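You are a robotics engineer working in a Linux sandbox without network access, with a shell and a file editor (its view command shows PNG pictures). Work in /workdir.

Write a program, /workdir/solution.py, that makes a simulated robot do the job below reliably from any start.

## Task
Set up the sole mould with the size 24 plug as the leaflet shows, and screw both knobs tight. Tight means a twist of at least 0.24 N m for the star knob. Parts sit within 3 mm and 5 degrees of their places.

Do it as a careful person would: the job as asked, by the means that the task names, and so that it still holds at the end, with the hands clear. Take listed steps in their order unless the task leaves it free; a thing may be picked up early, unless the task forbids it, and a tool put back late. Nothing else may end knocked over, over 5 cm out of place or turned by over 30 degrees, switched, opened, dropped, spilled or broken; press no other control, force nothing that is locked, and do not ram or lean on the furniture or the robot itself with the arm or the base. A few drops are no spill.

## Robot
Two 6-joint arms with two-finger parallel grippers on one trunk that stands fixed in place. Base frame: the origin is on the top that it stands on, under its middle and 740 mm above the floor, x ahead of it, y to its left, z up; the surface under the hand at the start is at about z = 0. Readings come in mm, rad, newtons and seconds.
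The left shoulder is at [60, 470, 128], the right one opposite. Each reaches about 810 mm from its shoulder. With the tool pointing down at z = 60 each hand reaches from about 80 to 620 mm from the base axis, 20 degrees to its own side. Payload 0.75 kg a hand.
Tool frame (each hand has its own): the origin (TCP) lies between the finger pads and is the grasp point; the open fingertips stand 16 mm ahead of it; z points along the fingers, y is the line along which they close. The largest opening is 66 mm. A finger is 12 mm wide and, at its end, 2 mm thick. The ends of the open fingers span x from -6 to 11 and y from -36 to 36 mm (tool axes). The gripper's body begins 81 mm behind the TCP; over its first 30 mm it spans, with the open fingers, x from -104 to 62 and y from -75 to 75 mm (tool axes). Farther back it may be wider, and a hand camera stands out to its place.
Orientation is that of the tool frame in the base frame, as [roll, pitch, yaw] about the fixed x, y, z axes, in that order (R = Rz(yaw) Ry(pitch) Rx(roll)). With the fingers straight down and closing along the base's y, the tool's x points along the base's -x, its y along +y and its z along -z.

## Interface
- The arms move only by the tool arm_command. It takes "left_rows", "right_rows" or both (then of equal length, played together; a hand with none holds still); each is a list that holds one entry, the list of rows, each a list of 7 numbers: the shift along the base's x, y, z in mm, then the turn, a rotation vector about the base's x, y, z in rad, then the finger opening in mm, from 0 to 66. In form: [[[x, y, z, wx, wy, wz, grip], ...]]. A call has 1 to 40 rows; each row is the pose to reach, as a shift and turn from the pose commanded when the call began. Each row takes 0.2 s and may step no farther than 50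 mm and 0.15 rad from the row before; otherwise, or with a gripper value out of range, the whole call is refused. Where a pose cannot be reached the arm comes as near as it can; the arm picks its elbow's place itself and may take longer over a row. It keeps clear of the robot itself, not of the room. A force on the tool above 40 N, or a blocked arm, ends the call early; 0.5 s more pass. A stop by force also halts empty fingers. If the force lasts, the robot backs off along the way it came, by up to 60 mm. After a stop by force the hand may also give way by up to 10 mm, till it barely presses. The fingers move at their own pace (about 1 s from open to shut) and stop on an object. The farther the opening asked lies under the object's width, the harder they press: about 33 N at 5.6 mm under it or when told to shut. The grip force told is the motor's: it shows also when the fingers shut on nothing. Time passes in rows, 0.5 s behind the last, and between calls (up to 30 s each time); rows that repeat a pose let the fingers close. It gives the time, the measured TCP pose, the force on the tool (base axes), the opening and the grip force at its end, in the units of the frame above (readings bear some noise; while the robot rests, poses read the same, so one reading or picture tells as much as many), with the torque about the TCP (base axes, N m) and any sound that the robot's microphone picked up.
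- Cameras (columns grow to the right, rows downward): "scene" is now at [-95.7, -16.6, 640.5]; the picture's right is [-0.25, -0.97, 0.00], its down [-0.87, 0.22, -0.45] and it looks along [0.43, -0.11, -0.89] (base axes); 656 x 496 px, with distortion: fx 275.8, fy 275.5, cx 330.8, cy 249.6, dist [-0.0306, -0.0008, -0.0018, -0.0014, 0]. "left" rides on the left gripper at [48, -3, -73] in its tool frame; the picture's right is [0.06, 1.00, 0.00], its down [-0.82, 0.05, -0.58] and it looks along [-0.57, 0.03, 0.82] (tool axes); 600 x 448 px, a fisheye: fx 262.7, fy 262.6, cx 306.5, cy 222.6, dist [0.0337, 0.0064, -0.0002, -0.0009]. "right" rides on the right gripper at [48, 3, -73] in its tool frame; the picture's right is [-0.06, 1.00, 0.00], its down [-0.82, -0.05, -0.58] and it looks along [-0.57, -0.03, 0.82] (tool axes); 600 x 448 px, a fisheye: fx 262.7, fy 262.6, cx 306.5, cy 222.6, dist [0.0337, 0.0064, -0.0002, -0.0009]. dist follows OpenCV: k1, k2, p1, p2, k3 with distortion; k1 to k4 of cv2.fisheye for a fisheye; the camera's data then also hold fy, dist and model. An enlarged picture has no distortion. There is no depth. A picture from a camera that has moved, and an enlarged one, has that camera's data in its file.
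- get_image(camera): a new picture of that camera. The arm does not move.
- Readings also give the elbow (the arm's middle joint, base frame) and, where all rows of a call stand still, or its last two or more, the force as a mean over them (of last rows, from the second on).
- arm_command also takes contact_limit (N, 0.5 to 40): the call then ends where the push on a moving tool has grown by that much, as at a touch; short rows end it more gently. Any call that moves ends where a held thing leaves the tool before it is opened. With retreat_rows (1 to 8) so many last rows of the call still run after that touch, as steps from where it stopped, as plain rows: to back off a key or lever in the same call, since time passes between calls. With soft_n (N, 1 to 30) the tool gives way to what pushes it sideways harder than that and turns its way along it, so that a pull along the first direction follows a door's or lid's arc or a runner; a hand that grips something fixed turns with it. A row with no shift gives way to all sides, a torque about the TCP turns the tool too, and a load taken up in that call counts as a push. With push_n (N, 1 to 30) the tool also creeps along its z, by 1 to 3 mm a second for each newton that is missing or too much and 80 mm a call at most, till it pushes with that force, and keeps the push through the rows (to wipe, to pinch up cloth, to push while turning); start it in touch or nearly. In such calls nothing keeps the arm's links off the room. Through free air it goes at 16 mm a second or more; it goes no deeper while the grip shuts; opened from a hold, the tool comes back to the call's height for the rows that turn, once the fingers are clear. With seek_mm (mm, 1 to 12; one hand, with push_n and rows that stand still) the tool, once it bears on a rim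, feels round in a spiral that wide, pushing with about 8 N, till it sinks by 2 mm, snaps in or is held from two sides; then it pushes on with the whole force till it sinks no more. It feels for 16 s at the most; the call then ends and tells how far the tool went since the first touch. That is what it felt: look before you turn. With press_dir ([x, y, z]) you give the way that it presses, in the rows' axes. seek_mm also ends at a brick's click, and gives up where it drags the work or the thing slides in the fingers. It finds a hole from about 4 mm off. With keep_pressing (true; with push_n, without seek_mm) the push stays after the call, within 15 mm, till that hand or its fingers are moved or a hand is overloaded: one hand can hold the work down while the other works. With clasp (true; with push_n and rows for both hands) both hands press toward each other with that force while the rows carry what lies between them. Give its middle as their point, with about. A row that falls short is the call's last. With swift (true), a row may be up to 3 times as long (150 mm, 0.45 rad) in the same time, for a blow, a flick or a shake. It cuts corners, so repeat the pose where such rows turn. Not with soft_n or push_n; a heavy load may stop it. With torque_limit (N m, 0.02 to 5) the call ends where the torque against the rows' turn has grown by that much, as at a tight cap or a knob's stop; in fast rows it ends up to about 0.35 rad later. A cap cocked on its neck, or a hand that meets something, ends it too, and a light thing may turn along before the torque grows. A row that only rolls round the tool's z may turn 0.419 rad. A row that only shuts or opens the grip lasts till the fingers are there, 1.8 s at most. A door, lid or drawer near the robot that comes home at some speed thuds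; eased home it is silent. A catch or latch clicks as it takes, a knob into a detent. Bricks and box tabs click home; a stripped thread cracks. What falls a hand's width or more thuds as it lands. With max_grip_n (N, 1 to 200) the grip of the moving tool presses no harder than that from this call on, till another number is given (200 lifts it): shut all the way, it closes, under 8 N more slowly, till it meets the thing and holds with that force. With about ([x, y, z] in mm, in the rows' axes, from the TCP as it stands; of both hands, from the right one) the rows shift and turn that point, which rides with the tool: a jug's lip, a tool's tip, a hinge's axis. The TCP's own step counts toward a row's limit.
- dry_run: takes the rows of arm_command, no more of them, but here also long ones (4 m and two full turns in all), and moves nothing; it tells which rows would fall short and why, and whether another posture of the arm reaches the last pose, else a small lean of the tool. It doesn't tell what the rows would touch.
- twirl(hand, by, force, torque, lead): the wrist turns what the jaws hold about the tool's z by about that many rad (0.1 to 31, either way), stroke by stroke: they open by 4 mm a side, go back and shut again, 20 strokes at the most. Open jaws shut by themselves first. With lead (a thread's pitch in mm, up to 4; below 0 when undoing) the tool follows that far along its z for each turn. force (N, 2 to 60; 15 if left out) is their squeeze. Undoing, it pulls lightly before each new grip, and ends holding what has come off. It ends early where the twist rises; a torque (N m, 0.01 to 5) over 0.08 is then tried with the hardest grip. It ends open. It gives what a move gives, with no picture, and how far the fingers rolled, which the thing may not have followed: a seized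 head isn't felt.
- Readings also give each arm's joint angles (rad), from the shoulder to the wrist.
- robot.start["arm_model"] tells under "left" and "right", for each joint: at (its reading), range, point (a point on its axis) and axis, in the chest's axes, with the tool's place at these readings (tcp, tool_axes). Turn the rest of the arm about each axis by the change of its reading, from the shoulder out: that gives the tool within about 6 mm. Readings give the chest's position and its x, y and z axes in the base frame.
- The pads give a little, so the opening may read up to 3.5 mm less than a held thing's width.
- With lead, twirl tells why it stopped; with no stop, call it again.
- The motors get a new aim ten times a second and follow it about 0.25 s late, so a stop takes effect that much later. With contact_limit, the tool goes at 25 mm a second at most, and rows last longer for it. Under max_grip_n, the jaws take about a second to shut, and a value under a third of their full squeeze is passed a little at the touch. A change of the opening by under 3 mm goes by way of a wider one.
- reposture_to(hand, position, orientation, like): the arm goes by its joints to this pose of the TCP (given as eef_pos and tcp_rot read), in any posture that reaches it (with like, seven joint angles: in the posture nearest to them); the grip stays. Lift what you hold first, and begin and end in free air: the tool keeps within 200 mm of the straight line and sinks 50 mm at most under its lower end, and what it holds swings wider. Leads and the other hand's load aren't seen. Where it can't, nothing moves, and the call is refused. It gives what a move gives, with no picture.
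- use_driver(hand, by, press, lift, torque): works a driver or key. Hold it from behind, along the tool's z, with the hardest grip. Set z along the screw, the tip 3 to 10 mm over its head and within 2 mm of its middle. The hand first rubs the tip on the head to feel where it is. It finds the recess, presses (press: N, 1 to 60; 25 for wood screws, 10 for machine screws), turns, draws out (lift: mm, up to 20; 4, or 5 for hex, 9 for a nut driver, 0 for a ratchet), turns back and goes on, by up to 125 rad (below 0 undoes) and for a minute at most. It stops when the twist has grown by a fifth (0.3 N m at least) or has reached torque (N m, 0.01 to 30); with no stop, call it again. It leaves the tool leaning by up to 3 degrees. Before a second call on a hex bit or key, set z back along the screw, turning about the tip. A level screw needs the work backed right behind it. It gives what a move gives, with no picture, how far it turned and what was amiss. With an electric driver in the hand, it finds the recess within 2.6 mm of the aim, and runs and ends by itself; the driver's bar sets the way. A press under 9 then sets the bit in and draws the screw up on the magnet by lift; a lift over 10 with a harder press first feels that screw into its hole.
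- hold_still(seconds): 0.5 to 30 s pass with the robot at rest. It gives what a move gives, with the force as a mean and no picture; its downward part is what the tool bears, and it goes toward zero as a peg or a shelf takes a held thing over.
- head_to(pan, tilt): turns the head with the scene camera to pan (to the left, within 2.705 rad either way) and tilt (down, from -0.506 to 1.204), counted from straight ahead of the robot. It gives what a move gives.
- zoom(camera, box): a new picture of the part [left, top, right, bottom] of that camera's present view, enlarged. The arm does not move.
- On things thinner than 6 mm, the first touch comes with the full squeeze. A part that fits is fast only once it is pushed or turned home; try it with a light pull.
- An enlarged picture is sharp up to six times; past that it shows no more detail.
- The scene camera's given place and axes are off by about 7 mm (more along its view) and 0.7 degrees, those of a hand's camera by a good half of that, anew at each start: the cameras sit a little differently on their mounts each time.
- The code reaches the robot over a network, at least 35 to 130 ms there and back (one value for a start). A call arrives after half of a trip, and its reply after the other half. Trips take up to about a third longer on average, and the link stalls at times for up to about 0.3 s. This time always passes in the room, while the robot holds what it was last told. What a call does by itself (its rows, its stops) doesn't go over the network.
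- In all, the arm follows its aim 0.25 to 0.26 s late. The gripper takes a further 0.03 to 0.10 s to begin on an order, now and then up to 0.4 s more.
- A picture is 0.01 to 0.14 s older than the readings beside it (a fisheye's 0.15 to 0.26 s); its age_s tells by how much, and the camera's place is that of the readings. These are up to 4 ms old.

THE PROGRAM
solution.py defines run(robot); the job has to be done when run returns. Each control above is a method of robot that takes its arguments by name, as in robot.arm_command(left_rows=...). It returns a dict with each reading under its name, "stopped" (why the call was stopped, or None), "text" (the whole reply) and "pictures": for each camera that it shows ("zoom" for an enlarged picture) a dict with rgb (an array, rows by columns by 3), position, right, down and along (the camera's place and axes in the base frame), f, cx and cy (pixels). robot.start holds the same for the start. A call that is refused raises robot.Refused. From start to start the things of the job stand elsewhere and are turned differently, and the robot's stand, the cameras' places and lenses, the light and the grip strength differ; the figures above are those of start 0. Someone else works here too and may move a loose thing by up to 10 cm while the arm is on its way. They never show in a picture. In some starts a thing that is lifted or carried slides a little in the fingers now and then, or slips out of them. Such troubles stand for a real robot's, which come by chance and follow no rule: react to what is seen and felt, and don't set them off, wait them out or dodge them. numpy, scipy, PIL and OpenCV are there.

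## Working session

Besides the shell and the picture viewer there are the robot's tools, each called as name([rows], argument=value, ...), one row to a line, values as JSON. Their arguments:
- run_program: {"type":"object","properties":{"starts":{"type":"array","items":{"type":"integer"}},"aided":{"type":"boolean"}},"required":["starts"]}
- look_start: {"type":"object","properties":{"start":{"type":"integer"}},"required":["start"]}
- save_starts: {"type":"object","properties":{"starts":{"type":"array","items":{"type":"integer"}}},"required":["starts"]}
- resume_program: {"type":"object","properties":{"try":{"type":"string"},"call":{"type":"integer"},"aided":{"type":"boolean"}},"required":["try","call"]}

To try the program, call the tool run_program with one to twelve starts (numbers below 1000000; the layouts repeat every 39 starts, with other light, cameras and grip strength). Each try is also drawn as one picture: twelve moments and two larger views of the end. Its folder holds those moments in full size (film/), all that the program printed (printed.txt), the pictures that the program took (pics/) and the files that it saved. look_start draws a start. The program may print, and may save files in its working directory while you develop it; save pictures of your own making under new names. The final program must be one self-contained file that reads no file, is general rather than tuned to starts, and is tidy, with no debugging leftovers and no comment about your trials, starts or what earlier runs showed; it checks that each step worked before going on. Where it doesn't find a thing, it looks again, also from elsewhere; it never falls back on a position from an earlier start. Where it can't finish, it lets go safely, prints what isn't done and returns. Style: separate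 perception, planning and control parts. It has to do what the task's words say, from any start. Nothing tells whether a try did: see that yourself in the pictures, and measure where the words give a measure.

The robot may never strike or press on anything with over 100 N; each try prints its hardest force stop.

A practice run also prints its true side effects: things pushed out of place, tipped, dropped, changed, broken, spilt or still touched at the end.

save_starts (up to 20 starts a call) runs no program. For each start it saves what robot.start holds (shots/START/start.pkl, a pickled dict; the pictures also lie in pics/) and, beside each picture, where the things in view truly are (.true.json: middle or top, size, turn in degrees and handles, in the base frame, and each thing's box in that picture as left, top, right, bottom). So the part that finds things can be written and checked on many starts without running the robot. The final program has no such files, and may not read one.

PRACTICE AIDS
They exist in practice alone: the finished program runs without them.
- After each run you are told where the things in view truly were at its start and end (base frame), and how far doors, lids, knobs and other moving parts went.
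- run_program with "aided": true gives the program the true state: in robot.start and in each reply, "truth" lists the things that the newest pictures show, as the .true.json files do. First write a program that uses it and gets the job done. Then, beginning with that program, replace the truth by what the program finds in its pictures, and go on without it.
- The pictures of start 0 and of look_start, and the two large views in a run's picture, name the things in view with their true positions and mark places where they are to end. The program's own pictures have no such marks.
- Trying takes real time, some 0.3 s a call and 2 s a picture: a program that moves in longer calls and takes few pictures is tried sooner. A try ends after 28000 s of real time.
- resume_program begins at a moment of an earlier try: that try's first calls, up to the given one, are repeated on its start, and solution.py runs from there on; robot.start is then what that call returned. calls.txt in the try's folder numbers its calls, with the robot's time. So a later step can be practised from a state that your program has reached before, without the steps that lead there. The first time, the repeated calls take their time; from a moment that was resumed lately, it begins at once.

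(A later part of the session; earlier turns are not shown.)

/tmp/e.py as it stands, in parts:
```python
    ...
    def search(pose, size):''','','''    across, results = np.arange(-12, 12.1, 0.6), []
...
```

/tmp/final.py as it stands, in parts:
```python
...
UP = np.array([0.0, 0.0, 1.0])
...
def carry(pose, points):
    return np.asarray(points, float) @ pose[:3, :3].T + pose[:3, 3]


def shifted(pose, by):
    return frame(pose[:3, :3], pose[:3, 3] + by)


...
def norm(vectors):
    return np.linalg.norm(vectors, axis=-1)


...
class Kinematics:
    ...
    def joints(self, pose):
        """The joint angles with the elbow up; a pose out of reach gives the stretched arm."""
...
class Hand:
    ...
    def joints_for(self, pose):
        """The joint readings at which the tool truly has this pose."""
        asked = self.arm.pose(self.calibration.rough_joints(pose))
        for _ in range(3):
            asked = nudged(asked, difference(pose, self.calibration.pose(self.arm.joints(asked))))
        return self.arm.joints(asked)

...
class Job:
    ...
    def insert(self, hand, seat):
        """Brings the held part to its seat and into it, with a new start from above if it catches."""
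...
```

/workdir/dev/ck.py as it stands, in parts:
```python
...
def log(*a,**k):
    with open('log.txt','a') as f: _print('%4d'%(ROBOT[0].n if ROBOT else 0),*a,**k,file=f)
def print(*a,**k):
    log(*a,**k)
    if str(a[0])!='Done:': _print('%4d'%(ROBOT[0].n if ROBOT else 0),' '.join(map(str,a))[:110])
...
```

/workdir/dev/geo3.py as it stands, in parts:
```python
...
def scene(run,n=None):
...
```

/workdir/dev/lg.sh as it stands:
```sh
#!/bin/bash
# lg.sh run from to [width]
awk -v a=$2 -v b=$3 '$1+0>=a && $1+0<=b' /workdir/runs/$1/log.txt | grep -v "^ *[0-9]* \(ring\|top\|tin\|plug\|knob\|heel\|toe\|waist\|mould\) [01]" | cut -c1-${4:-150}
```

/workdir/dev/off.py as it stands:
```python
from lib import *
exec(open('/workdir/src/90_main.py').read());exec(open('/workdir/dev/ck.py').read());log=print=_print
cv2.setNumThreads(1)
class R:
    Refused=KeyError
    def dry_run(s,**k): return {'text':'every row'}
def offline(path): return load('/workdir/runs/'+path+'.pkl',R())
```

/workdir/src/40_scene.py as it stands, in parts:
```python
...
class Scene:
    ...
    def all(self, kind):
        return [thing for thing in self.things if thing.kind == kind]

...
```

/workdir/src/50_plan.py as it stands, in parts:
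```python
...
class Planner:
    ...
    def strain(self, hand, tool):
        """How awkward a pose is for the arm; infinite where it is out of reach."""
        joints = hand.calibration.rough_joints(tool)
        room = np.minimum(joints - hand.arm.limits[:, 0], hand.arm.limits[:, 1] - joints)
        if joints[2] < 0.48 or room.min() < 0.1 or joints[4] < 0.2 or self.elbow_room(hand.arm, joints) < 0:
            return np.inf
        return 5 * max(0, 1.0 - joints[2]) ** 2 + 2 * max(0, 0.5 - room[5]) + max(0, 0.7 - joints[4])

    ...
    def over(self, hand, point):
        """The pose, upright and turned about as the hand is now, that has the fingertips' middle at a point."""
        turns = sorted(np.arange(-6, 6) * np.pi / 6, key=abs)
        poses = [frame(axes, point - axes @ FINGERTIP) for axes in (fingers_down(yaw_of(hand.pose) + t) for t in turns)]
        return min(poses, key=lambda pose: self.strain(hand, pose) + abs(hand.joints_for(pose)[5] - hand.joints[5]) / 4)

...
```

```bash
cd /workdir/dev && export OMP_NUM_THREADS=1 OPENBLAS_NUM_THREADS=1; cat > /tmp/t.py <<'E'
import sys;sys.path.insert(0,'/workdir/dev')
from off import *
for c in range(3,8):
    j=offline('060_start51/ck%d'%c)
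    for h in j.hands: print(c,h.side,(h.trim*1000).round(),h.joints.round(2),(h.command-h.joints).round(3),h.landings)
print(j.hands[1].arm.limits)
E
python3 /tmp/t.py; cat /workdir/src/50_plan.py | sed -n 1,330p
```

```text
3 left [ 0. -1. -2.  3.  4.  1.] [0.91 0.51 1.28 0.09 1.23 2.42] [-0.   -0.03 -0.01  0.    0.   -0.  ] 0
3 right [0. 0. 0. 0. 0. 0.] [ 0.08 -0.39  1.72  0.    1.82  0.08] [ 0.01 -0.02 -0.01  0.    0.    0.  ] 0
4 left [ 1.  0.  2.  1. -0. -0.] [ 0.96  0.64  1.11 -0.01  1.38 -2.09] [ 0.   -0.04 -0.01  0.    0.    0.  ] 0
4 right [    3.  1079. -2167.     1.  1089.     5.] [ 0.08 -0.36  1.73  0.    1.8   0.09] [-0.   -0.01 -0.02 -0.    0.    0.  ] 0
5 left [-0. -0.  0. -0.  0. -0.] [ 1.06  0.6   1.12 -0.03  1.41 -0.57] [-0.   -0.04 -0.01  0.   -0.   -0.  ] 0
5 right [    3.  1079. -2167.     1.  1089.     5.] [ 0.08 -0.36  1.73  0.    1.8   0.09] [-0.   -0.01 -0.02 -0.    0.    0.  ] 0
6 left [-0. -0.  0. -0.  0. -0.] [ 0.1  -0.39  1.72 -0.01  1.81  0.08] [-0.   -0.01 -0.    0.    0.   -0.  ] 0
6 right [-0. -0. -0.  0. -0.  0.] [0.91 0.51 1.24 0.32 1.03 2.38] [-0.   -0.04 -0.01 -0.    0.01  0.  ] 0
7 left [-0. -0.  0. -0.  0. -0.] [ 0.1  -0.39  1.72 -0.01  1.81  0.08] [-0.   -0.01 -0.    0.    0.   -0.  ] 0
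7 right [ 1.  0.  1.  1.  2. -1.] [ 0.89  0.68  0.83 -0.02  1.61  2.08] [-0.   -0.01  0.    0.01  0.    0.02] 0
[[-3.05  3.05]
 [-1.82  1.22]
 [ 0.03  3.11]
 [-3.05  3.05]
 [-1.83  2.2 ]
 [-3.05  3.05]]
# ======================================================================================================
# Planning
# ======================================================================================================

OPEN = 66.0
# The mould is bolted down near a corner of the room; the walls are this far behind it and to its right.
CORNER_FROM_MOULD = np.array([365.0, -600.0])
NEAREST_CORNER = np.array([630.0, -570.0])
FINGERTIP = np.array([2.5, 0.0, 16.0])
TILTS = (0, 0.15, -0.15, 0.3, -0.3, 0.45, -0.45, 0.65, -0.65, 0.85, -0.85)

# Where a part may be gripped: middle, heading of the closing line, width, height of the fingertips, cost.
GRIPS = {
    "heel": [((6, 0), np.pi / 2, 48.8, 8.5, 0.0), ((0, 0), 0, 46.6, 8.5, 0.6)],
    "toe": [((-14, 0), np.pi / 2, 61.5, 8.5, 0.0)],
    "waist": [((-3, 0), np.pi / 2, 52.0, 8.5, 0.0), ((0, 0), 0, 41.1, 8.5, 0.0)],
    "plug": [((0, 0), k * np.pi / 9, 17.8, 6.0, 0.0) for k in range(9)],
    "ring": [((3, 41.0), np.pi / 2, 28.0, 6.2, 0.0), ((4, -42.7), np.pi / 2, 24.5, 6.2, 0.0)],
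    "top": [((0, 0), np.pi / 2, 21.0, 24.0, 0.0)],
    "knob": [((0, 0), (k + 0.5) * np.pi / 3, 34.5, 12.0, 0.0) for k in range(3)],
}
GRIP_HEIGHT = {"plug": 7.7, "knob": 19.7}
# How far a fallen plug or knob is swung over, and the tilt at which an insert is left to fall flat.
SWING, LEAN = 1.27, 0.92
CARRY_COST = 7.0
SHOVE = 45.0
# Heights above a part's seat: of the rims that it has to pass, where it is let go, and where it is well clear.
CAVITY_DEPTH = MOULD_TOP - CAVITY_FLOOR
RIMS = {"heel": [CAVITY_DEPTH], "toe": [CAVITY_DEPTH], "waist": [INSERT_HEIGHT, CAVITY_DEPTH], "plug": [INSERT_HEIGHT],
        "ring": [STUD_TOP - MOULD_TOP, INSERT_HEIGHT - CAVITY_DEPTH], "top": [STUD_TOP - SEATS["top"][2, 3], TOP_BOSS],
        "knob": [STUD_TOP - PLATES_TOP - 1]}
DROP = {"heel": 1.0, "toe": 1.0, "waist": 1.0, "plug": 10.5, "ring": 5.0, "top": -0.5, "knob": 6.0}
# Ways round: how far to rise and to draw the arm in or out, and how far the waist may swing toward the trunk.
DETOURS = ((0, 0, 3), (25, 0, 3), (50, 0, 3), (15, 0, 1.35), (25, 70, 3), (25, 0, 1.15), (50, 70, 3), (50, 0, 0.95),
           (90, 40, 3), (50, 70, 1.1), (50, 160, 3), (100, 70, 0.9), (100, 160, 1.0), (170, 250, 0.8))
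RISE = {"ring": 48.0, "top": 40.0}


class Grasp:
    """The tool's pose in a part's frame, and the stance in which that part is set down on the table.

    The tool comes down at entry, and goes on from there.
    """

    def __init__(self, tool, width, cost, stance=np.eye(4), entry=None):
        self.tool, self.entry = tool, tool if entry is None else entry
        self.width, self.cost, self.stance = width, cost, stance
        self.opening = min(OPEN, width + 16) if width else 0.0


def slant(tool):
    return np.pi - tilt_of(tool)


def upright_grasps(kind):
    for (middle, heading, width, height, cost), flip, tilt in product(GRIPS[kind], (0, np.pi), TILTS):
        axes = fingers_down(heading + flip + np.pi / 2) @ about_y(tilt)
        tip = np.array([*middle, (height if abs(tilt) < 0.5 or height > 10 else 4) + 4.8 * abs(np.sin(tilt))])
        tool = frame(axes, tip - axes @ (FINGERTIP * (0 if kind == "knob" else 1, 1, 1)))
        # Seen end on, a held plug is hard to tell from the rim of its hole.
        cost += 10 * max(0, tilt - 0.1) * (kind == "plug")
        # The toe is nearly as wide as the jaws open, so they slide on from its tip.
        yield Grasp(tool, width, cost, entry=shifted(tool, (22, 0, 0)) if kind == "toe" else None)


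def fallen_grasps(kind, rest):
    """Grasps that carry a fallen plug or knob as it lies, and slanting ones that swing it over till it tips up."""
    pose = resting(kind, rest)
    lines = ([(heading + np.pi / 6, width, GRIP_HEIGHT[kind]) for _, heading, width, _, _ in GRIPS[kind]] if rest > 3
             else [(np.pi / 2, GRIPS[kind][0][2], GRIP_HEIGHT[kind])])
    if rest == np.pi / 2:
        lines.append((0.0, 2 * middle_of(kind)[2], middle_of(kind)[2]))
    for (heading, width, height), flip, tilt in product(lines, (0, np.pi), TILTS):
        axes = fingers_down(heading + flip + np.pi / 2) @ about_y(tilt)
        tip = carry(pose, height * UP) + (2 + RADIUS[kind] / 4) * axes[:, 2]
        tip[2] = max(tip[2], 2.8 + 4.8 * abs(np.sin(tilt)))
        tool = inverse(pose) @ frame(axes, tip - axes @ FINGERTIP)
        yield Grasp(tool, width, CARRY_COST, pose)
        swung = turn(-np.sign(tilt) * min(SWING, rest) * axes[:, 1]) @ pose[:3, :3]
        if abs(tilt) > 0.5 and tilt_of(swung) < rest - 1.1:
            yield Grasp(tool, width, 0.0, grounded(kind, swung))


def edge_grasps(kind):
    """Grasps across an insert's thickness, which set it down leaning so that it falls flat with its top up."""
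    prism = SHAPES[kind][0]
    for heading, flip in product(np.arange(24) * np.pi / 12, (1, -1)):
        out = about_z(heading)[:, 0]
        rim = max(run for run in np.arange(0, 50, 0.5) if prism.depth_at(run * out) > 0)
        axes = np.c_[np.cross(flip * UP, -out), flip * UP, -out]
        tip = middle_of(kind) + (rim - (10.5 if kind == "waist" else 16)) * out
        yield Grasp(frame(axes, tip - axes @ FINGERTIP), INSERT_HEIGHT, 0.0,
                    grounded(kind, about_y(-LEAN) @ about_z(-heading)))


def overturned_grasps(kind):
    """Slanting grasps that swing an overturned insert onto a straight side, and grasps that carry it as it lies."""
    outline = SHAPES[kind][0].loops[0][0]
    for grasp in upright_grasps(kind):
        tool, entry = FLIP @ grasp.tool, FLIP @ grasp.entry
        swung = turn(1.5 * unit(np.cross(UP, grasp.tool[:3, 2]))) @ FLIP[:3, :3]
        heights = outline @ swung[2, :2]
        if 0.5 < grasp.tool[2, 0] < 0.7 and np.sum(heights < heights.min() + 0.8) > 36:
            yield Grasp(tool, grasp.width, grasp.cost, grounded(kind, swung), entry)
        yield Grasp(tool, grasp.width, CARRY_COST, FLIP, entry)


GRASPS = {(kind, rest): list(fallen_grasps(kind, rest) if rest else upright_grasps(kind))
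          for kind in GRIPS for rest in RESTS.get(kind, (0.0,))}
GRASPS.update({(kind, np.pi / 2): [*edge_grasps(kind), *upright_grasps(kind)] for kind in INSERTS})
GRASPS.update({(kind, np.pi): [*overturned_grasps(kind), *edge_grasps(kind)] for kind in INSERTS})


def hand_points(opening):
    """Points on the fingers and on the gripper's body, in the tool's frame."""
    z = np.r_[16, 12, 8, 4, 0, -6, -12, -20, -28, -36, -48, -60, -72]
    at, points = [-72, -36, -12, 16], []
    for level, low, high, outer in zip(z, *(np.interp(z, at, values) for values in (
            [-28, -21, -12.4, -2.3], [26, 17, 13.1, 7.4], [43, 43, 14, 2]))):
        points.append(grid(np.linspace(low, high, 4), np.linspace(0, outer, 2 + int(outer / 9)), [level]))
    fingers = [finger_points(np.concatenate(points), opening, side) for side in (-1, 1)]
    body = grid(np.linspace(-104, 62, 12), np.linspace(-75, 75, 11), [-81, -111, -150])
    return np.concatenate(fingers + [body, grid([48, 70], [-18, 18], [-60, -75])])


def part_points(kind):
    """Points all over a part's outside."""
    loop = SHAPES[kind][0].loops[0][0][::12]
    return np.concatenate([np.c_[loop * share, np.full(len(loop), height)]
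                           for share in (1, 0.85, 0.7, 0.5, 0.25) for height in (0, SHAPES[kind][0].top)])


def clearance(points, things):
    """The least distance of the points from the things, up to 12 mm."""
    least, low, high = 12.0, points.min(0), points.max(0)
    for thing in things:
        if norm(np.clip(thing.place, low, high)[:2] - thing.place[:2]) < RADIUS[thing.kind] + 12:
            local = carry(inverse(thing.pose), points)
            for prism in thing.shape:
                near = local[(local[:, 2] < prism.top + 12) & (local[:, 2] > prism.bottom - 12)]
                if len(near):
                    gaps = np.max([-prism.depth_at(near), near[:, 2] - prism.top, prism.bottom - near[:, 2]], 0)
                    least = min(least, gaps.min())
    return least


def approach(tool, rise=22.0):
    """The two poses that lead to a place of work: just above it, and farther back along the fingers."""
    near = shifted(tool, rise * unit(UP - tool[2, 1] * tool[:3, 1]))
    return near, shifted(near, -35 * tool[:3, 2])


class Move:
    """One hand carries a thing to a goal, which is its seat or a place on the table on the way there."""

    def __init__(self, cost, thing, hand, grasp, goal, final):
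        self.cost, self.thing, self.hand, self.grasp, self.goal, self.final = cost, thing, hand, grasp, goal, final


class Planner:
    RELAY_COST = 1.6
    # Room to spare from the robot's own body, and what it costs to make do with it.
    SPARES = ((9, 0.0), (3, 2.5))

    def __init__(self, scene, hands):
        self.scene, self.hands = scene, hands

    def room(self, points):
        """How far the points keep from the walls, less a margin."""
        corner = self.scene.mould.place[:2] + CORNER_FROM_MOULD if self.scene.all("mould") else NEAREST_CORNER
        return min(corner[0] - points[:, 0].max(), points[:, 1].min() - corner[1]) - 10

    def elbow_room(self, arm, joints):
        """How far the leaning upper arm keeps from the wall, which may stand right beside the robot."""
        heading = arm.sense * joints[0]
        lean = UPPER_ARM[2] * np.sin(joints[1]) * np.array([[np.cos(heading), np.sin(heading), 0]])
        return self.room(arm.shoulder + lean) - 20

    def strain(self, hand, tool):
        """How awkward a pose is for the arm; infinite where it is out of reach."""
        joints = hand.calibration.rough_joints(tool)
        room = np.minimum(joints - hand.arm.limits[:, 0], hand.arm.limits[:, 1] - joints)
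        if joints[2] < 0.48 or room.min() < 0.1 or joints[4] < 0.2 or self.elbow_room(hand.arm, joints) < 0:
            return np.inf
        return 5 * max(0, 1.0 - joints[2]) ** 2 + 2 * max(0, 0.5 - room[5]) + max(0, 0.7 - joints[4])

    def station(self, hand, grasp, thing, pose, seat=False):
        """The cost of having the hand at a thing that lies at pose."""
        tool = shifted(pose, seat * DROP[thing.kind] * UP) @ grasp.tool
        if slant(tool) > (1.0 if not seat else 0.05 if thing.kind == "knob" else 0.5):
            return np.inf
        stages = [tool, *approach(tool if seat else pose @ grasp.entry, RISE.get(thing.kind, 22.0) if seat else 22.0)]
        cost = max(self.strain(hand, stage) for stage in stages)
        if cost == np.inf:
            return np.inf
        points, others = hand_points(grasp.opening), self.scene.besides(thing) + self.scene.body
        if seat:
            points = points[points[:, 2] < 10]
        placed = [carry(stage, points) for stage in stages + [pose @ grasp.entry] * (not seat)]
        gap = min(min(clearance(where, others), self.room(where)) for where in placed)
        heights = np.min([where[:, 2] for where in placed], 0)
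        lowest = heights[points[:, 2] < -20].min()
        if min(gap, lowest - 8, heights.min()) < 0.5:
            return np.inf
        return cost + grasp.cost / 2 + 0.75 * slant(tool) + 0.12 * (12 - min(gap, lowest)) * (not seat or gap < 2.5)

    def allowed(self, hand, grasp, pose, spare):
        """Asks the robot whether the arm keeps clear of its own body there, with some room to spare."""
        for tool in [pose @ grasp.tool, pose @ grasp.entry][:1 + (grasp.entry is not grasp.tool)]:
            body = min(self.scene.body, key=lambda part: norm((part.place - tool[:3, 3])[:2]))
            away = (tool[:3, 3] - body.place) * (1, 1, 0)
            way = [shifted(tool, 100 * (unit(away) + UP)), approach(tool)[1], shifted(tool, -spare * unit(away))]
            if norm(away) < 220 and not hand.can_reach(way):
                return False
        return True

    def feasible(self, thing, options):
        """Yields those options (cost, hand, grasp, ...) in which the hand gets at a thing, the best first."""
        ranked = [(option[0] + extra, spare, option) for option in options for spare, extra in self.SPARES]
        for cost, spare, option in sorted(ranked, key=lambda entry: entry[0]):
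            if cost < np.inf and self.allowed(*option[1:3], thing.pose, spare):
                yield option

    def transfer(self, thing, seats, avoid=()):
        """The best next move that brings a thing toward one of some poses in its seat, or None."""
        picks, places = {}, {}
        for hand in self.hands:
            for grasp in GRASPS[thing.kind, 0]:
                picks[hand, grasp] = self.station(hand, grasp, thing, thing.pose) + avoid.count((hand, grasp))
                places[hand, grasp] = min((self.station(hand, grasp, thing, seat, True), k)
                                          for k, seat in enumerate(seats))
        last = min(places, key=places.get)
        options = [(picks[key] + places[key][0], *key, seats[places[key][1]]) for key in picks]
        options += [(picks[key] + places[last][0] + self.RELAY_COST, *key, None) for key in picks]
        for cost, hand, grasp, seat in self.feasible(thing, options):
            goal = self.relay_spot(thing, (hand, grasp), last) if seat is None else seat
            if goal is not None:
                return Move(cost, thing, hand, grasp, goal, seat is not None)
        return None

    def righting(self, thing, avoid=()):
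        """The best next move that brings a fallen thing toward standing again, or None."""
        grasps = GRASPS[thing.kind, thing.rest]
        swings = [grasp for grasp in grasps if tilt_of(grasp.stance) < thing.rest - 0.5]
        options = [(self.station(*key, thing, thing.pose) + avoid.count(key), *key)
                   for key in product(self.hands, grasps)]
        for cost, hand, grasp in self.feasible(thing, options):
            goal = self.relay_spot(thing, (hand, grasp), (hand, grasp if grasp in swings else swings[0]))
            if goal is not None:
                return Move(cost, thing, hand, grasp, goal, False)
        return None

    def remoteness(self, places, hands):
        """How far places lie from the part of the table where the hands work at ease."""
        return 3 * np.maximum(0, 190 - norm(places)) + sum(
            np.maximum(0, abs(norm(places - hand.arm.shoulder[:2]) - 400) - 90) ** 2 / 20 for hand in hands)

    def shove(self, thing):
        """The best push with shut fingers that brings a thing which cannot be gripped into the open, or None."""
        others, body = self.scene.besides(thing) + self.scene.body, carry(thing.pose, part_points(thing.kind))
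        middle, back, options = thing.middle, inverse(thing.pose), []
        for way in (about_z(k * np.pi / 8)[:, 0] for k in range(16)):
            gaps = [clearance(body + run * way, others) for run in np.linspace(0, SHOVE + 10, 6)]
            if min(gaps[1:]) < min(gaps[0], 4) - 0.5:
                continue
            behind = body[norm(np.cross(body - middle, way)[:, 2:]) < 9]
            start = middle + (min((behind - middle) @ way) - 18) * way
            start[2] = behind[:, 2].min() + 7
            for hand, heading, tilt in product(self.hands, np.arange(8) * np.pi / 4, TILTS[:9]):
                axes = fingers_down(heading) @ about_y(tilt)
                entry = frame(axes, start - axes @ FINGERTIP)
                grasp = Grasp(back @ shifted(entry, (SHOVE + 14) * way), 0.0, 0.0, entry=back @ entry)
                cost = self.station(hand, grasp, thing, thing.pose) + 0.2 * (12 - gaps[-1])
                if cost < np.inf and clearance(carry(entry, hand_points(0)), [thing]) > 3:
                    options.append((cost + self.remoteness((middle + SHOVE * way)[:2], [hand]) / 150, hand, grasp))
        for cost, hand, grasp in self.feasible(thing, options):
            return Move(cost, thing, hand, grasp, None, False)
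        return None

    def swivel(self, plate):
        """For a plate that has caught on one stud and lies on the other: the push that swings it over that one too.

        Such a plate would jam if it were lifted. The fingers stay open, so it drops as soon as it can.
        """
        holes, studs = (carry(pose, np.c_[POSTS, (height, height)])
                        for pose, height in ((plate.pose, 0), (self.scene.mould.pose, STUD_TOP)))
        high, low = sorted(studs - holes, key=lambda miss: miss[2])
        if norm(low[:2]) > 6 or low[2] < 12 or high[2] > 12 or tilt_of(plate.pose) > 0.4:
            return None
        across = unit(plate.pose[:3, 1] * (1, 1, 0))
        push = (0.55 * high @ across + 13 * np.sign(high @ across)) * across
        sweeps = [Grasp(inverse(plate.pose) @ shifted(plate.pose @ grasp.tool, push), grasp.width, 0, entry=grasp.tool)
                  for grasp in GRASPS[plate.kind, 0]]
        options = [(self.station(*key, plate, plate.pose), *key) for key in product(self.hands, sweeps)]
        for cost, hand, grasp in self.feasible(plate, options):
            return Move(cost, plate, hand, grasp, None, False)
        return None

    def over(self, hand, point):
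        """The pose, upright and turned about as the hand is now, that has the fingertips' middle at a point."""
        turns = sorted(np.arange(-6, 6) * np.pi / 6, key=abs)
        poses = [frame(axes, point - axes @ FINGERTIP) for axes in (fingers_down(yaw_of(hand.pose) + t) for t in turns)]
        return min(poses, key=lambda pose: self.strain(hand, pose) + abs(hand.joints_for(pose)[5] - hand.joints[5]) / 4)

    def viewpoint(self, thing):
        """A hand, and its pose for a close look at a thing; at one that has fallen, from its top or its bottom."""
        options, summit = [], carry(thing.pose, np.r_[part_points(thing.kind), [thing.shape[-1].top * UP]])[:, 2].max()
        for hand, heading, tilt in product(self.hands, np.arange(12) * np.pi / 6, TILTS[:9]):
            axes = fingers_down(heading) @ about_y(tilt)
            tool = frame(axes, (*thing.middle[:2], summit + 15) - 55 * axes[:, 2])
            end_on = abs(unit(carry(tool, hand.eye.nominal[:3, 3]) - thing.middle) @ thing.pose[:3, 2])
            options.append((self.strain(hand, tool) + abs(tilt) + 4 * max(0, 0.6 - end_on), hand, tool))
        for cost, hand, tool in sorted(options, key=lambda option: option[0]):
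            points = carry(tool, hand_points(OPEN))
            if cost < np.inf and min(clearance(points, self.scene.things + self.scene.body), self.room(points)) > 8:
                if hand.can_reach([shifted(tool, 60 * UP), tool]):
                    return hand, tool
        raise Setback(f"the {thing.kind} is out of sight")

    def relay_spot(self, thing, giver, taker):
        """A free place on the table where one grasp can leave the thing and another can take it up."""
        others = self.scene.besides(thing) + self.scene.body
        stance = giver[1].stance
        outline = carry(stance, part_points(thing.kind))
        outline[:, :2] += (25 if tilt_of(stance) else 14) * unit(outline[:, :2])
        closing = giver[1].tool @ flat(0, 0, np.pi / 2)
        heading = yaw_of(thing.pose @ closing) - yaw_of(stance @ closing)
        spots = grid(np.arange(130, 480, 25.0), np.arange(-350, 351, 25.0))
        order = self.remoteness(spots, (giver[0], taker[0]))
        order += norm(spots - thing.place[:2]) + norm(spots - self.scene.mould.place[:2]) / 2
```

```bash
cd /workdir/dev && export OMP_NUM_THREADS=1 OPENBLAS_NUM_THREADS=1; cat > /tmp/t.py <<'E'
import sys;sys.path.insert(0,'/workdir/dev')
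from off import *
j=offline('060_start51/ck4')
plug=[p for p in j.scene.all('plug') if p.seated][0]
for h in j.hands:
    t=j.planner.over(h,carry(plug.pose,plug.shape[0].top*UP))
    print(h.side,t[:3,3].round(),j.planner.strain(h,t),h.joints_for(t).round(2),h.joints_for(shifted(t,20*UP)).round(2))
E
python3 /tmp/t.py; cat /workdir/src/50_plan.py | sed -n 330,420p; cat /workdir/src/15_arms.py; grep -h "plug turned" /workdir/runs/0{55,59,60}_*/log.txt | awk '{print $NF}' | tr '\n' ' '
```

```text
left [356.  43.  49.] 0 [ 0.96  0.67  1.16 -0.01  1.31 -2.09] [ 0.96  0.65  1.13 -0.01  1.36 -2.09]
right [361.  43.  49.] inf [ 1.03  1.18  0.2  -0.    1.77  1.04] [ 1.03  1.14  0.2  -0.    1.8   1.04]
        order += norm(spots - thing.place[:2]) + norm(spots - self.scene.mould.place[:2]) / 2
        found = []
        for spot in spots[np.argsort(order)]:
            for change in np.arange(-4, 4) * np.pi / 4:
                base = flat(*spot, heading + change)
                pose, points = base @ stance, carry(base, outline)
                if clearance(points, others) < 11:
                    continue
                cost = sum(self.station(hand, grasp, thing, pose) for hand, grasp in (giver, taker))
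                if cost < np.inf:
                    found.append((cost + 0.05 * abs(change) + 0.004 * len(found) + 1 - self.scene.bare(points), pose))
            if len(found) > 120:
                break
        for _, pose in sorted(found, key=lambda option: option[0])[:20]:
            if self.allowed(*giver, pose, 15) and self.allowed(*taker, pose, 15):
                return pose
        return None

    def route(self, hand, goal):
        """Joint angles that lead the hand, with what it holds, clear of all things to a pose."""
        points = hand_points(max(hand.opening, hand.grip))
        if hand.held:
            points = np.r_[points, carry(hand.held.pose, part_points(hand.held.kind))]
        others = self.scene.things + self.scene.body
        ends = [hand.joints, hand.joints_for(goal)]

        def detour(joints, lift, draw, swing):
            """The posture that is higher, nearer to the middle of the arm's range and swung away from the trunk."""
            pose = hand.arm.pose(joints)
            out = (pose[:3, 3] - hand.arm.shoulder) * (1, 1, 0)
            pose = shifted(pose, lift * UP + np.clip(330 - norm(out), -draw, draw) * unit(out))
            nearer = (hand.arm.joints(shifted(pose, -step * unit(out))) for step in range(0, 300, 5))
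            result = next((result for result in nearer if result[2] > 0.45), joints.copy())
            result[3::2] = np.clip(joints[3::2] + wrapped(result[3::2] - joints[3::2]), -3, 3)
            result[0] = min(result[0], swing)
            return result

        best = (-np.inf, None)
        for lift, draw, swing in DETOURS:
            path = [ends[0], *(detour(end, lift, draw, swing) for end in ends if lift), ends[1]]
            gaps = []
            for before, after in zip(path, path[1:]):
                for share in np.linspace(0, 1, 2 + int(abs(after - before) @ (30, 25, 15, 8, 8, 5))):
                    joints = before + share * (after - before)
                    where = carry(hand.calibration.pose(joints), points)
                    gaps.append(min(clearance(where, others), where[:, 2].min() - 40, self.room(where),
                                    self.elbow_room(hand.arm, joints) + 12))
            gap = min(gaps) - min(gaps[0], gaps[-1], 11)
            if gap > best[0] and hand.can_follow(path[1:]):
                best = (gap, path[1:])
            if best[0] > -0.5:
                break
        DEBUG and best[0] < -0.5 and log("  ROUTE tight", best[0])
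        if best[1] is None:
            raise Setback(f"the {hand.side} arm finds no way")
        return best[1]


# ---- The arms. Joints: waist, shoulder, elbow, forearm roll, wrist pitch, wrist roll. ----

SIDES = {"left": -1, "right": 1}
UPPER_ARM = np.array([59.55, 0.0, 300.0])
FOREARM = 300.0
WRIST_TO_TCP = 199.7


def wound_like(joints, reference):
    """The angles that give the same pose with the wrist wound as near as can be to a reference."""
    flipped = joints * (1, 1, 1, 1, -1, 1) + (0, 0, 0, np.pi, 0, np.pi)
    return reference + min((wrapped(option - reference) for option in (joints, flipped)), key=norm)


class Kinematics:
    def __init__(self, start, side):
        model = start["arm_model"][side]
        self.sense = SIDES[side]
        self.shoulder = np.add(model["point"][1], start["chest position"])
        self.limits = np.delete(np.array(model["range"]), 2, 0)

    def chain(self, joints):
        """The tool's pose, and a point on each joint's axis with that axis."""
        rotation, point, points, axes = np.eye(3), self.shoulder, [], []
        links = (0 * UP, UPPER_ARM, FOREARM * UP, 0 * UP, 0 * UP, WRIST_TO_TCP * UP)
        for angle, rolls, link in zip(joints, (1, 0, 0, 1, 0, 1), links):
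            points.append(point)
            axes.append(self.sense * rotation[:, 2] if rolls else rotation[:, 1])
            rotation = rotation @ (about_z(self.sense * angle) if rolls else about_y(angle))
            point = point + rotation @ link
        return frame(rotation, point), np.array(points), np.array(axes)

    def pose(self, joints):
        return self.chain(joints)[0]

    def joints(self, pose):
        """The joint angles with the elbow up; a pose out of reach gives the stretched arm."""
        wrist = pose[:3, 3] - WRIST_TO_TCP * pose[:3, 2] - self.shoulder
        heading, out = np.arctan2(wrist[1], wrist[0]), np.hypot(wrist[0], wrist[1])
        upper, kink = norm(UPPER_ARM), np.arctan2(UPPER_ARM[0], UPPER_ARM[2])
        bend = np.arccos(np.clip((wrist @ wrist - upper ** 2 - FOREARM ** 2) / (2 * upper * FOREARM), -1, 1))
        lift = np.arctan2(out, wrist[2]) - np.arctan2(FOREARM * np.sin(bend), upper + FOREARM * np.cos(bend)) - kink
        hand = (about_z(heading) @ about_y(lift + bend + kink)).T @ pose[:3, :3]
        return np.array([self.sense * heading, lift, bend + kink, self.sense * np.arctan2(hand[1, 2], hand[0, 2]),
                         np.arccos(np.clip(hand[2, 2], -1, 1)), self.sense * np.arctan2(hand[2, 1], -hand[2, 0])])


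0.6 0.0 -0.7 3.5 -1.4 -1.9 3.8 -0.8 -4.8 2.1 -3.8 1.5 3.3 -0.9 0.5 4.3 -1.5 -0.1 -1.3 -0.8 -2.8 -2.8 -2.9 -4.0 -4.6 2.4 -0.0 0.8 0.6 0.3 -0.9 -0.5 26.0 -0.3 0.4 -4.3 1.7 
```

```bash
cd /workdir; for r in runs/0{55,59,60}_*; do echo "$(basename $r) $(grep -h 'MOVE plug' $r/log.txt | tail -1| awk '{print $4,$9}') : $(grep -h 'plug turned' $r/log.txt | awk '{print $NF}' | tr '\n' ' ') | $(grep -c Setback $r/log.txt) | maxtrim $(grep -h ' hover ' $r/log.txt | sed 's/.*\] \[//; s/\]//' | tr -s ' ' '\n' | sed 's/-//' | sort -n | tail -1)"; done
```

```text
055_start32  :  | 0 | maxtrim 
055_start47  :  | 0 | maxtrim 
055_start51  :  | 0 | maxtrim 
055_start53  :  | 0 | maxtrim 
059_start54 right 0.00 : 0.6  | 1 | maxtrim 11.
059_start55 right 0.00 : 0.0  | 0 | maxtrim 11.
059_start56 right 0.30 : -0.7  | 1 | maxtrim 11.
059_start57 left 0.00 : 3.5 -1.4  | 2 | maxtrim 10.
059_start58 right 0.00 : -1.9  | 0 | maxtrim 8.
059_start59 right 0.00 : 3.8 -0.8  | 0 | maxtrim 12.
059_start60 right 0.00 : -4.8 2.1  | 0 | maxtrim 9.
059_start61 right 0.00 : -3.8 1.5  | 0 | maxtrim 11.
059_start62 right 0.00 : 3.3 -0.9  | 0 | maxtrim 8.
059_start63 right 0.00 : 0.5  | 2 | maxtrim 12.
059_start64 right 0.00 : 4.3 -1.5  | 1 | maxtrim 7.
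059_start65 left 0.00 : -0.1  | 3 | maxtrim 10.
060_start39 right 0.00 : -1.3  | 0 | maxtrim 12.
060_start47 right 0.00 : -0.8  | 1 | maxtrim 12.
060_start51 right 0.30 : -2.8 -2.8 -2.9 -4.0 -4.6 2.4  | 3 | maxtrim 10.
060_start53 right 0.00 : -0.0  | 0 | maxtrim 11.
060_start66 right 0.00 : 0.8  | 1 | maxtrim 20.
060_start68 right 0.15 : 0.6  | 0 | maxtrim 13.
060_start69 right 0.00 : 0.3  | 2 | maxtrim 10.
060_start70 right 0.00 : -0.9  | 2 | maxtrim 11.
060_start71 right 0.00 : -0.5  | 1 | maxtrim 8.
060_start72 right 0.00 : 26.0 -0.3  | 2 | maxtrim 19.
060_start77 right 0.00 : 0.4  | 0 | maxtrim 13.
060_start81 right 0.30 : -4.3 1.7  | 0 | maxtrim 8.
```

```bash
cd /workdir; cat > /tmp/s.py <<'E'
import glob,re,numpy as np,collections
T=collections.defaultdict(list);Z=collections.defaultdict(list)
for r in sorted(glob.glob('runs/05[0-9]_*')+glob.glob('runs/060_*')):
    try: L=open(r+'/log.txt').read().splitlines()
    except: continue
    kind=None;first=True
    for l in L:
        if ' MOVE ' in l: kind=l.split()[2];first=True
        m=re.search(r' hover \[(.*?)\] \[(.*?)\]',l)
        if m:
            t=np.array(m[2].split(),float);z=np.array(m[1].split(),float)
            g='large' if kind in('ring','top') else 'small'
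            if abs(t).max()<100:T[g].append(abs(t))
            if first: Z[kind].append(z[:3]);first=False
for g in T: print(g,len(T[g]),np.percentile(T[g],[50,90,99,100],axis=0))
for g in Z: print(g,len(Z[g]),np.percentile(np.array(Z[g])[:,2],[0,5,50,95,100]).round(1),np.percentile(np.linalg.norm(np.array(Z[g])[:,:2],axis=1),[50,95,100]).round(1))
E
python3 /tmp/s.py; dev/lg.sh 060_start66 40 110 150 | grep -v settle
```

```text
small 1054 [[ 1.    1.    2.    1.    2.    1.  ]
 [ 2.    3.    5.    3.    5.    3.  ]
 [ 3.    6.   11.    6.    9.47  6.  ]
 [ 4.   10.   22.    9.   15.    8.  ]]
large 295 [[ 1.    3.    5.    2.    6.    3.  ]
 [ 1.    7.6   9.6   5.   10.    7.  ]
 [ 3.   11.   14.   10.   12.06 12.24]
 [ 3.   13.   19.   11.   14.   16.  ]]
toe 49 [-8.7 -6.9 -4.1 -2.   0.3] [2.3 3.2 4. ]
waist 48 [-6.9 -4.4 -1.8 -0.   3.1] [1.2 2.1 2.2]
plug 50 [-5.5 -4.5 -1.8 -0.2  1. ] [1.  2.4 2.8]
heel 49 [-4.3 -3.8 -1.7  0.2  0.4] [1.1 1.9 2.5]
ring 47 [-11.5  -9.   -4.6  -2.5  -1.5] [2.2 3.8 4.7]
top 44 [-8.5 -5.9 -4.2 -2.2 -0.9] [1.3 2.2 2.8]
knob 91 [-3.8 -2.9 -1.2  0.6  2.3] [0.8 1.7 2.4]
  46   at [ 0.3 -0.6  0.9  0.1  0.1  0.2]
  47   gripped 47.3 48.8 32.6
  50   held 0.97 [-0.  -0.1  0.7 -0.4 -0.4  0.2]
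  50     TRUE heel  [236. 161.  63.] mine-true [-3.5  5.6 -0.6] yaw 35.0 36.1
  54   held 0.94 [ 0.2  0.  -0.1 -0.1  0.6  0. ]
  54     TRUE heel  [314. -15.  82.] mine-true [-0.8  6.9 -0.9] yaw -90.0 -89.1
  57   held 0.92 [ 0.2 -0.1 -0.5 -0.   0.4  0.2]
  57     TRUE heel  [313. -15.  40.] mine-true [-1.3  7.3 -0.4] yaw -91.0 -89.8
  62   held 0.79 [-0.5 -0.2  0.4  1.4 -7.9  0.9]
  62     TRUE heel  [314. -17.  34.] mine-true [-1.6  7.6 -0.3] yaw -90.0 -90.1
  62   hover [-1.1  0.1 -3.2 -7.6  1.2 -0.9] [-2. -2. -1.  4.  1. -1.]
  66   hover [ 0.1 -0.3 -1.4 -0.3  0.1  0. ] [-1. -0. -7.  2.  7. -0.]
  71   held 0.85 [-1.  -0.1  1.1  1.1 -3.4  0.9]
  71     TRUE heel  [315. -17.  36.] mine-true [-1.4  6.8 -1.6] yaw -89.0 -89.9
  71   hover [ 0.1  0.  -2.6 -3.3  1.4 -0.7] [-0. -2. -6.  1.  6.  0.]
  76   held 0.82 [-0.5 -0.3  0.1  1.7 -3.4  0.8]
  76     TRUE heel  [313. -17.  37.] mine-true [-0.6  6.7 -1.7] yaw -88.0 -89.7
  76   hover [-1.2 -0.1 -1.6 -3.2  1.9 -0.5] [-0. -5. -1. -0.  2. -0.]
  81   held 0.83 [-0.5 -0.1  0.6 -0.  -0.5 -0.2]
  81     TRUE heel  [311. -13.  44.] mine-true [-0.7  6.5 -1.6] yaw -87.0 -89.2
  81   hover [-3.   4.   5.4 -0.8 -0.4  0.1] [ -1.   4. -20.  -0.  11.  -3.]
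  86   held 0.83 [-0.1 -0.   0.1  0.1 -0.6  0. ]
  86     TRUE heel  [313. -14.  45.] mine-true [-0.5  6.6 -1.7] yaw -87.0 -89.3
  86   rim 7.8 low 16.8 high 18.7 [-0.7  2.9 17.7 -2.  -0.5 -0. ] 0.3
  89   held 0.82 [-0.2 -0.  -0.3  0.5 -1.   0.3]
  89     TRUE heel  [313. -12.  42.] mine-true [-0.7  7.4 -4.1] yaw -87.0 -89.4
  89   rim 7.8 low 11.3 high 13.3 [-1.   5.7 12.2 -2.1  0.4 -0.2] -1.2
  92   held 0.82 [-0.1 -0.1 -0.   0.6 -0.5  0.2]
  92     TRUE heel  [312. -10.  41.] mine-true [-0.7  6.5 -2.6] yaw -87.0 -90.0
  92 Setback: the heel insert does not go in
  98   held 0.84 [-0.1 -0.1  0.1  0.7 -0.2  0.2]
  98     TRUE heel  [255.  80.  68.] mine-true [-2.8  5.9 -2.8] yaw -87.0 -90.3
 103   held 0.84 [-0.  -0.1 -0.3  0.5 -0.6  0.2]
 103     TRUE heel  [259.  91.  21.] mine-true [-2.4  6.2 -2.6] yaw -87.0 -90.0
 105     descend 5.0 [ 0.1 -1.7  6.5 -0.3 -0.1 -0.4] 3.3
 107     descend -0.5 [ 0.8 -2.3  5.9 -0.5 -0.2 -1. ] 14.7
 109     descend -0.5 [ 1.1 -2.7  5.8 -0.6 -0.5 -1. ] 15.1
```

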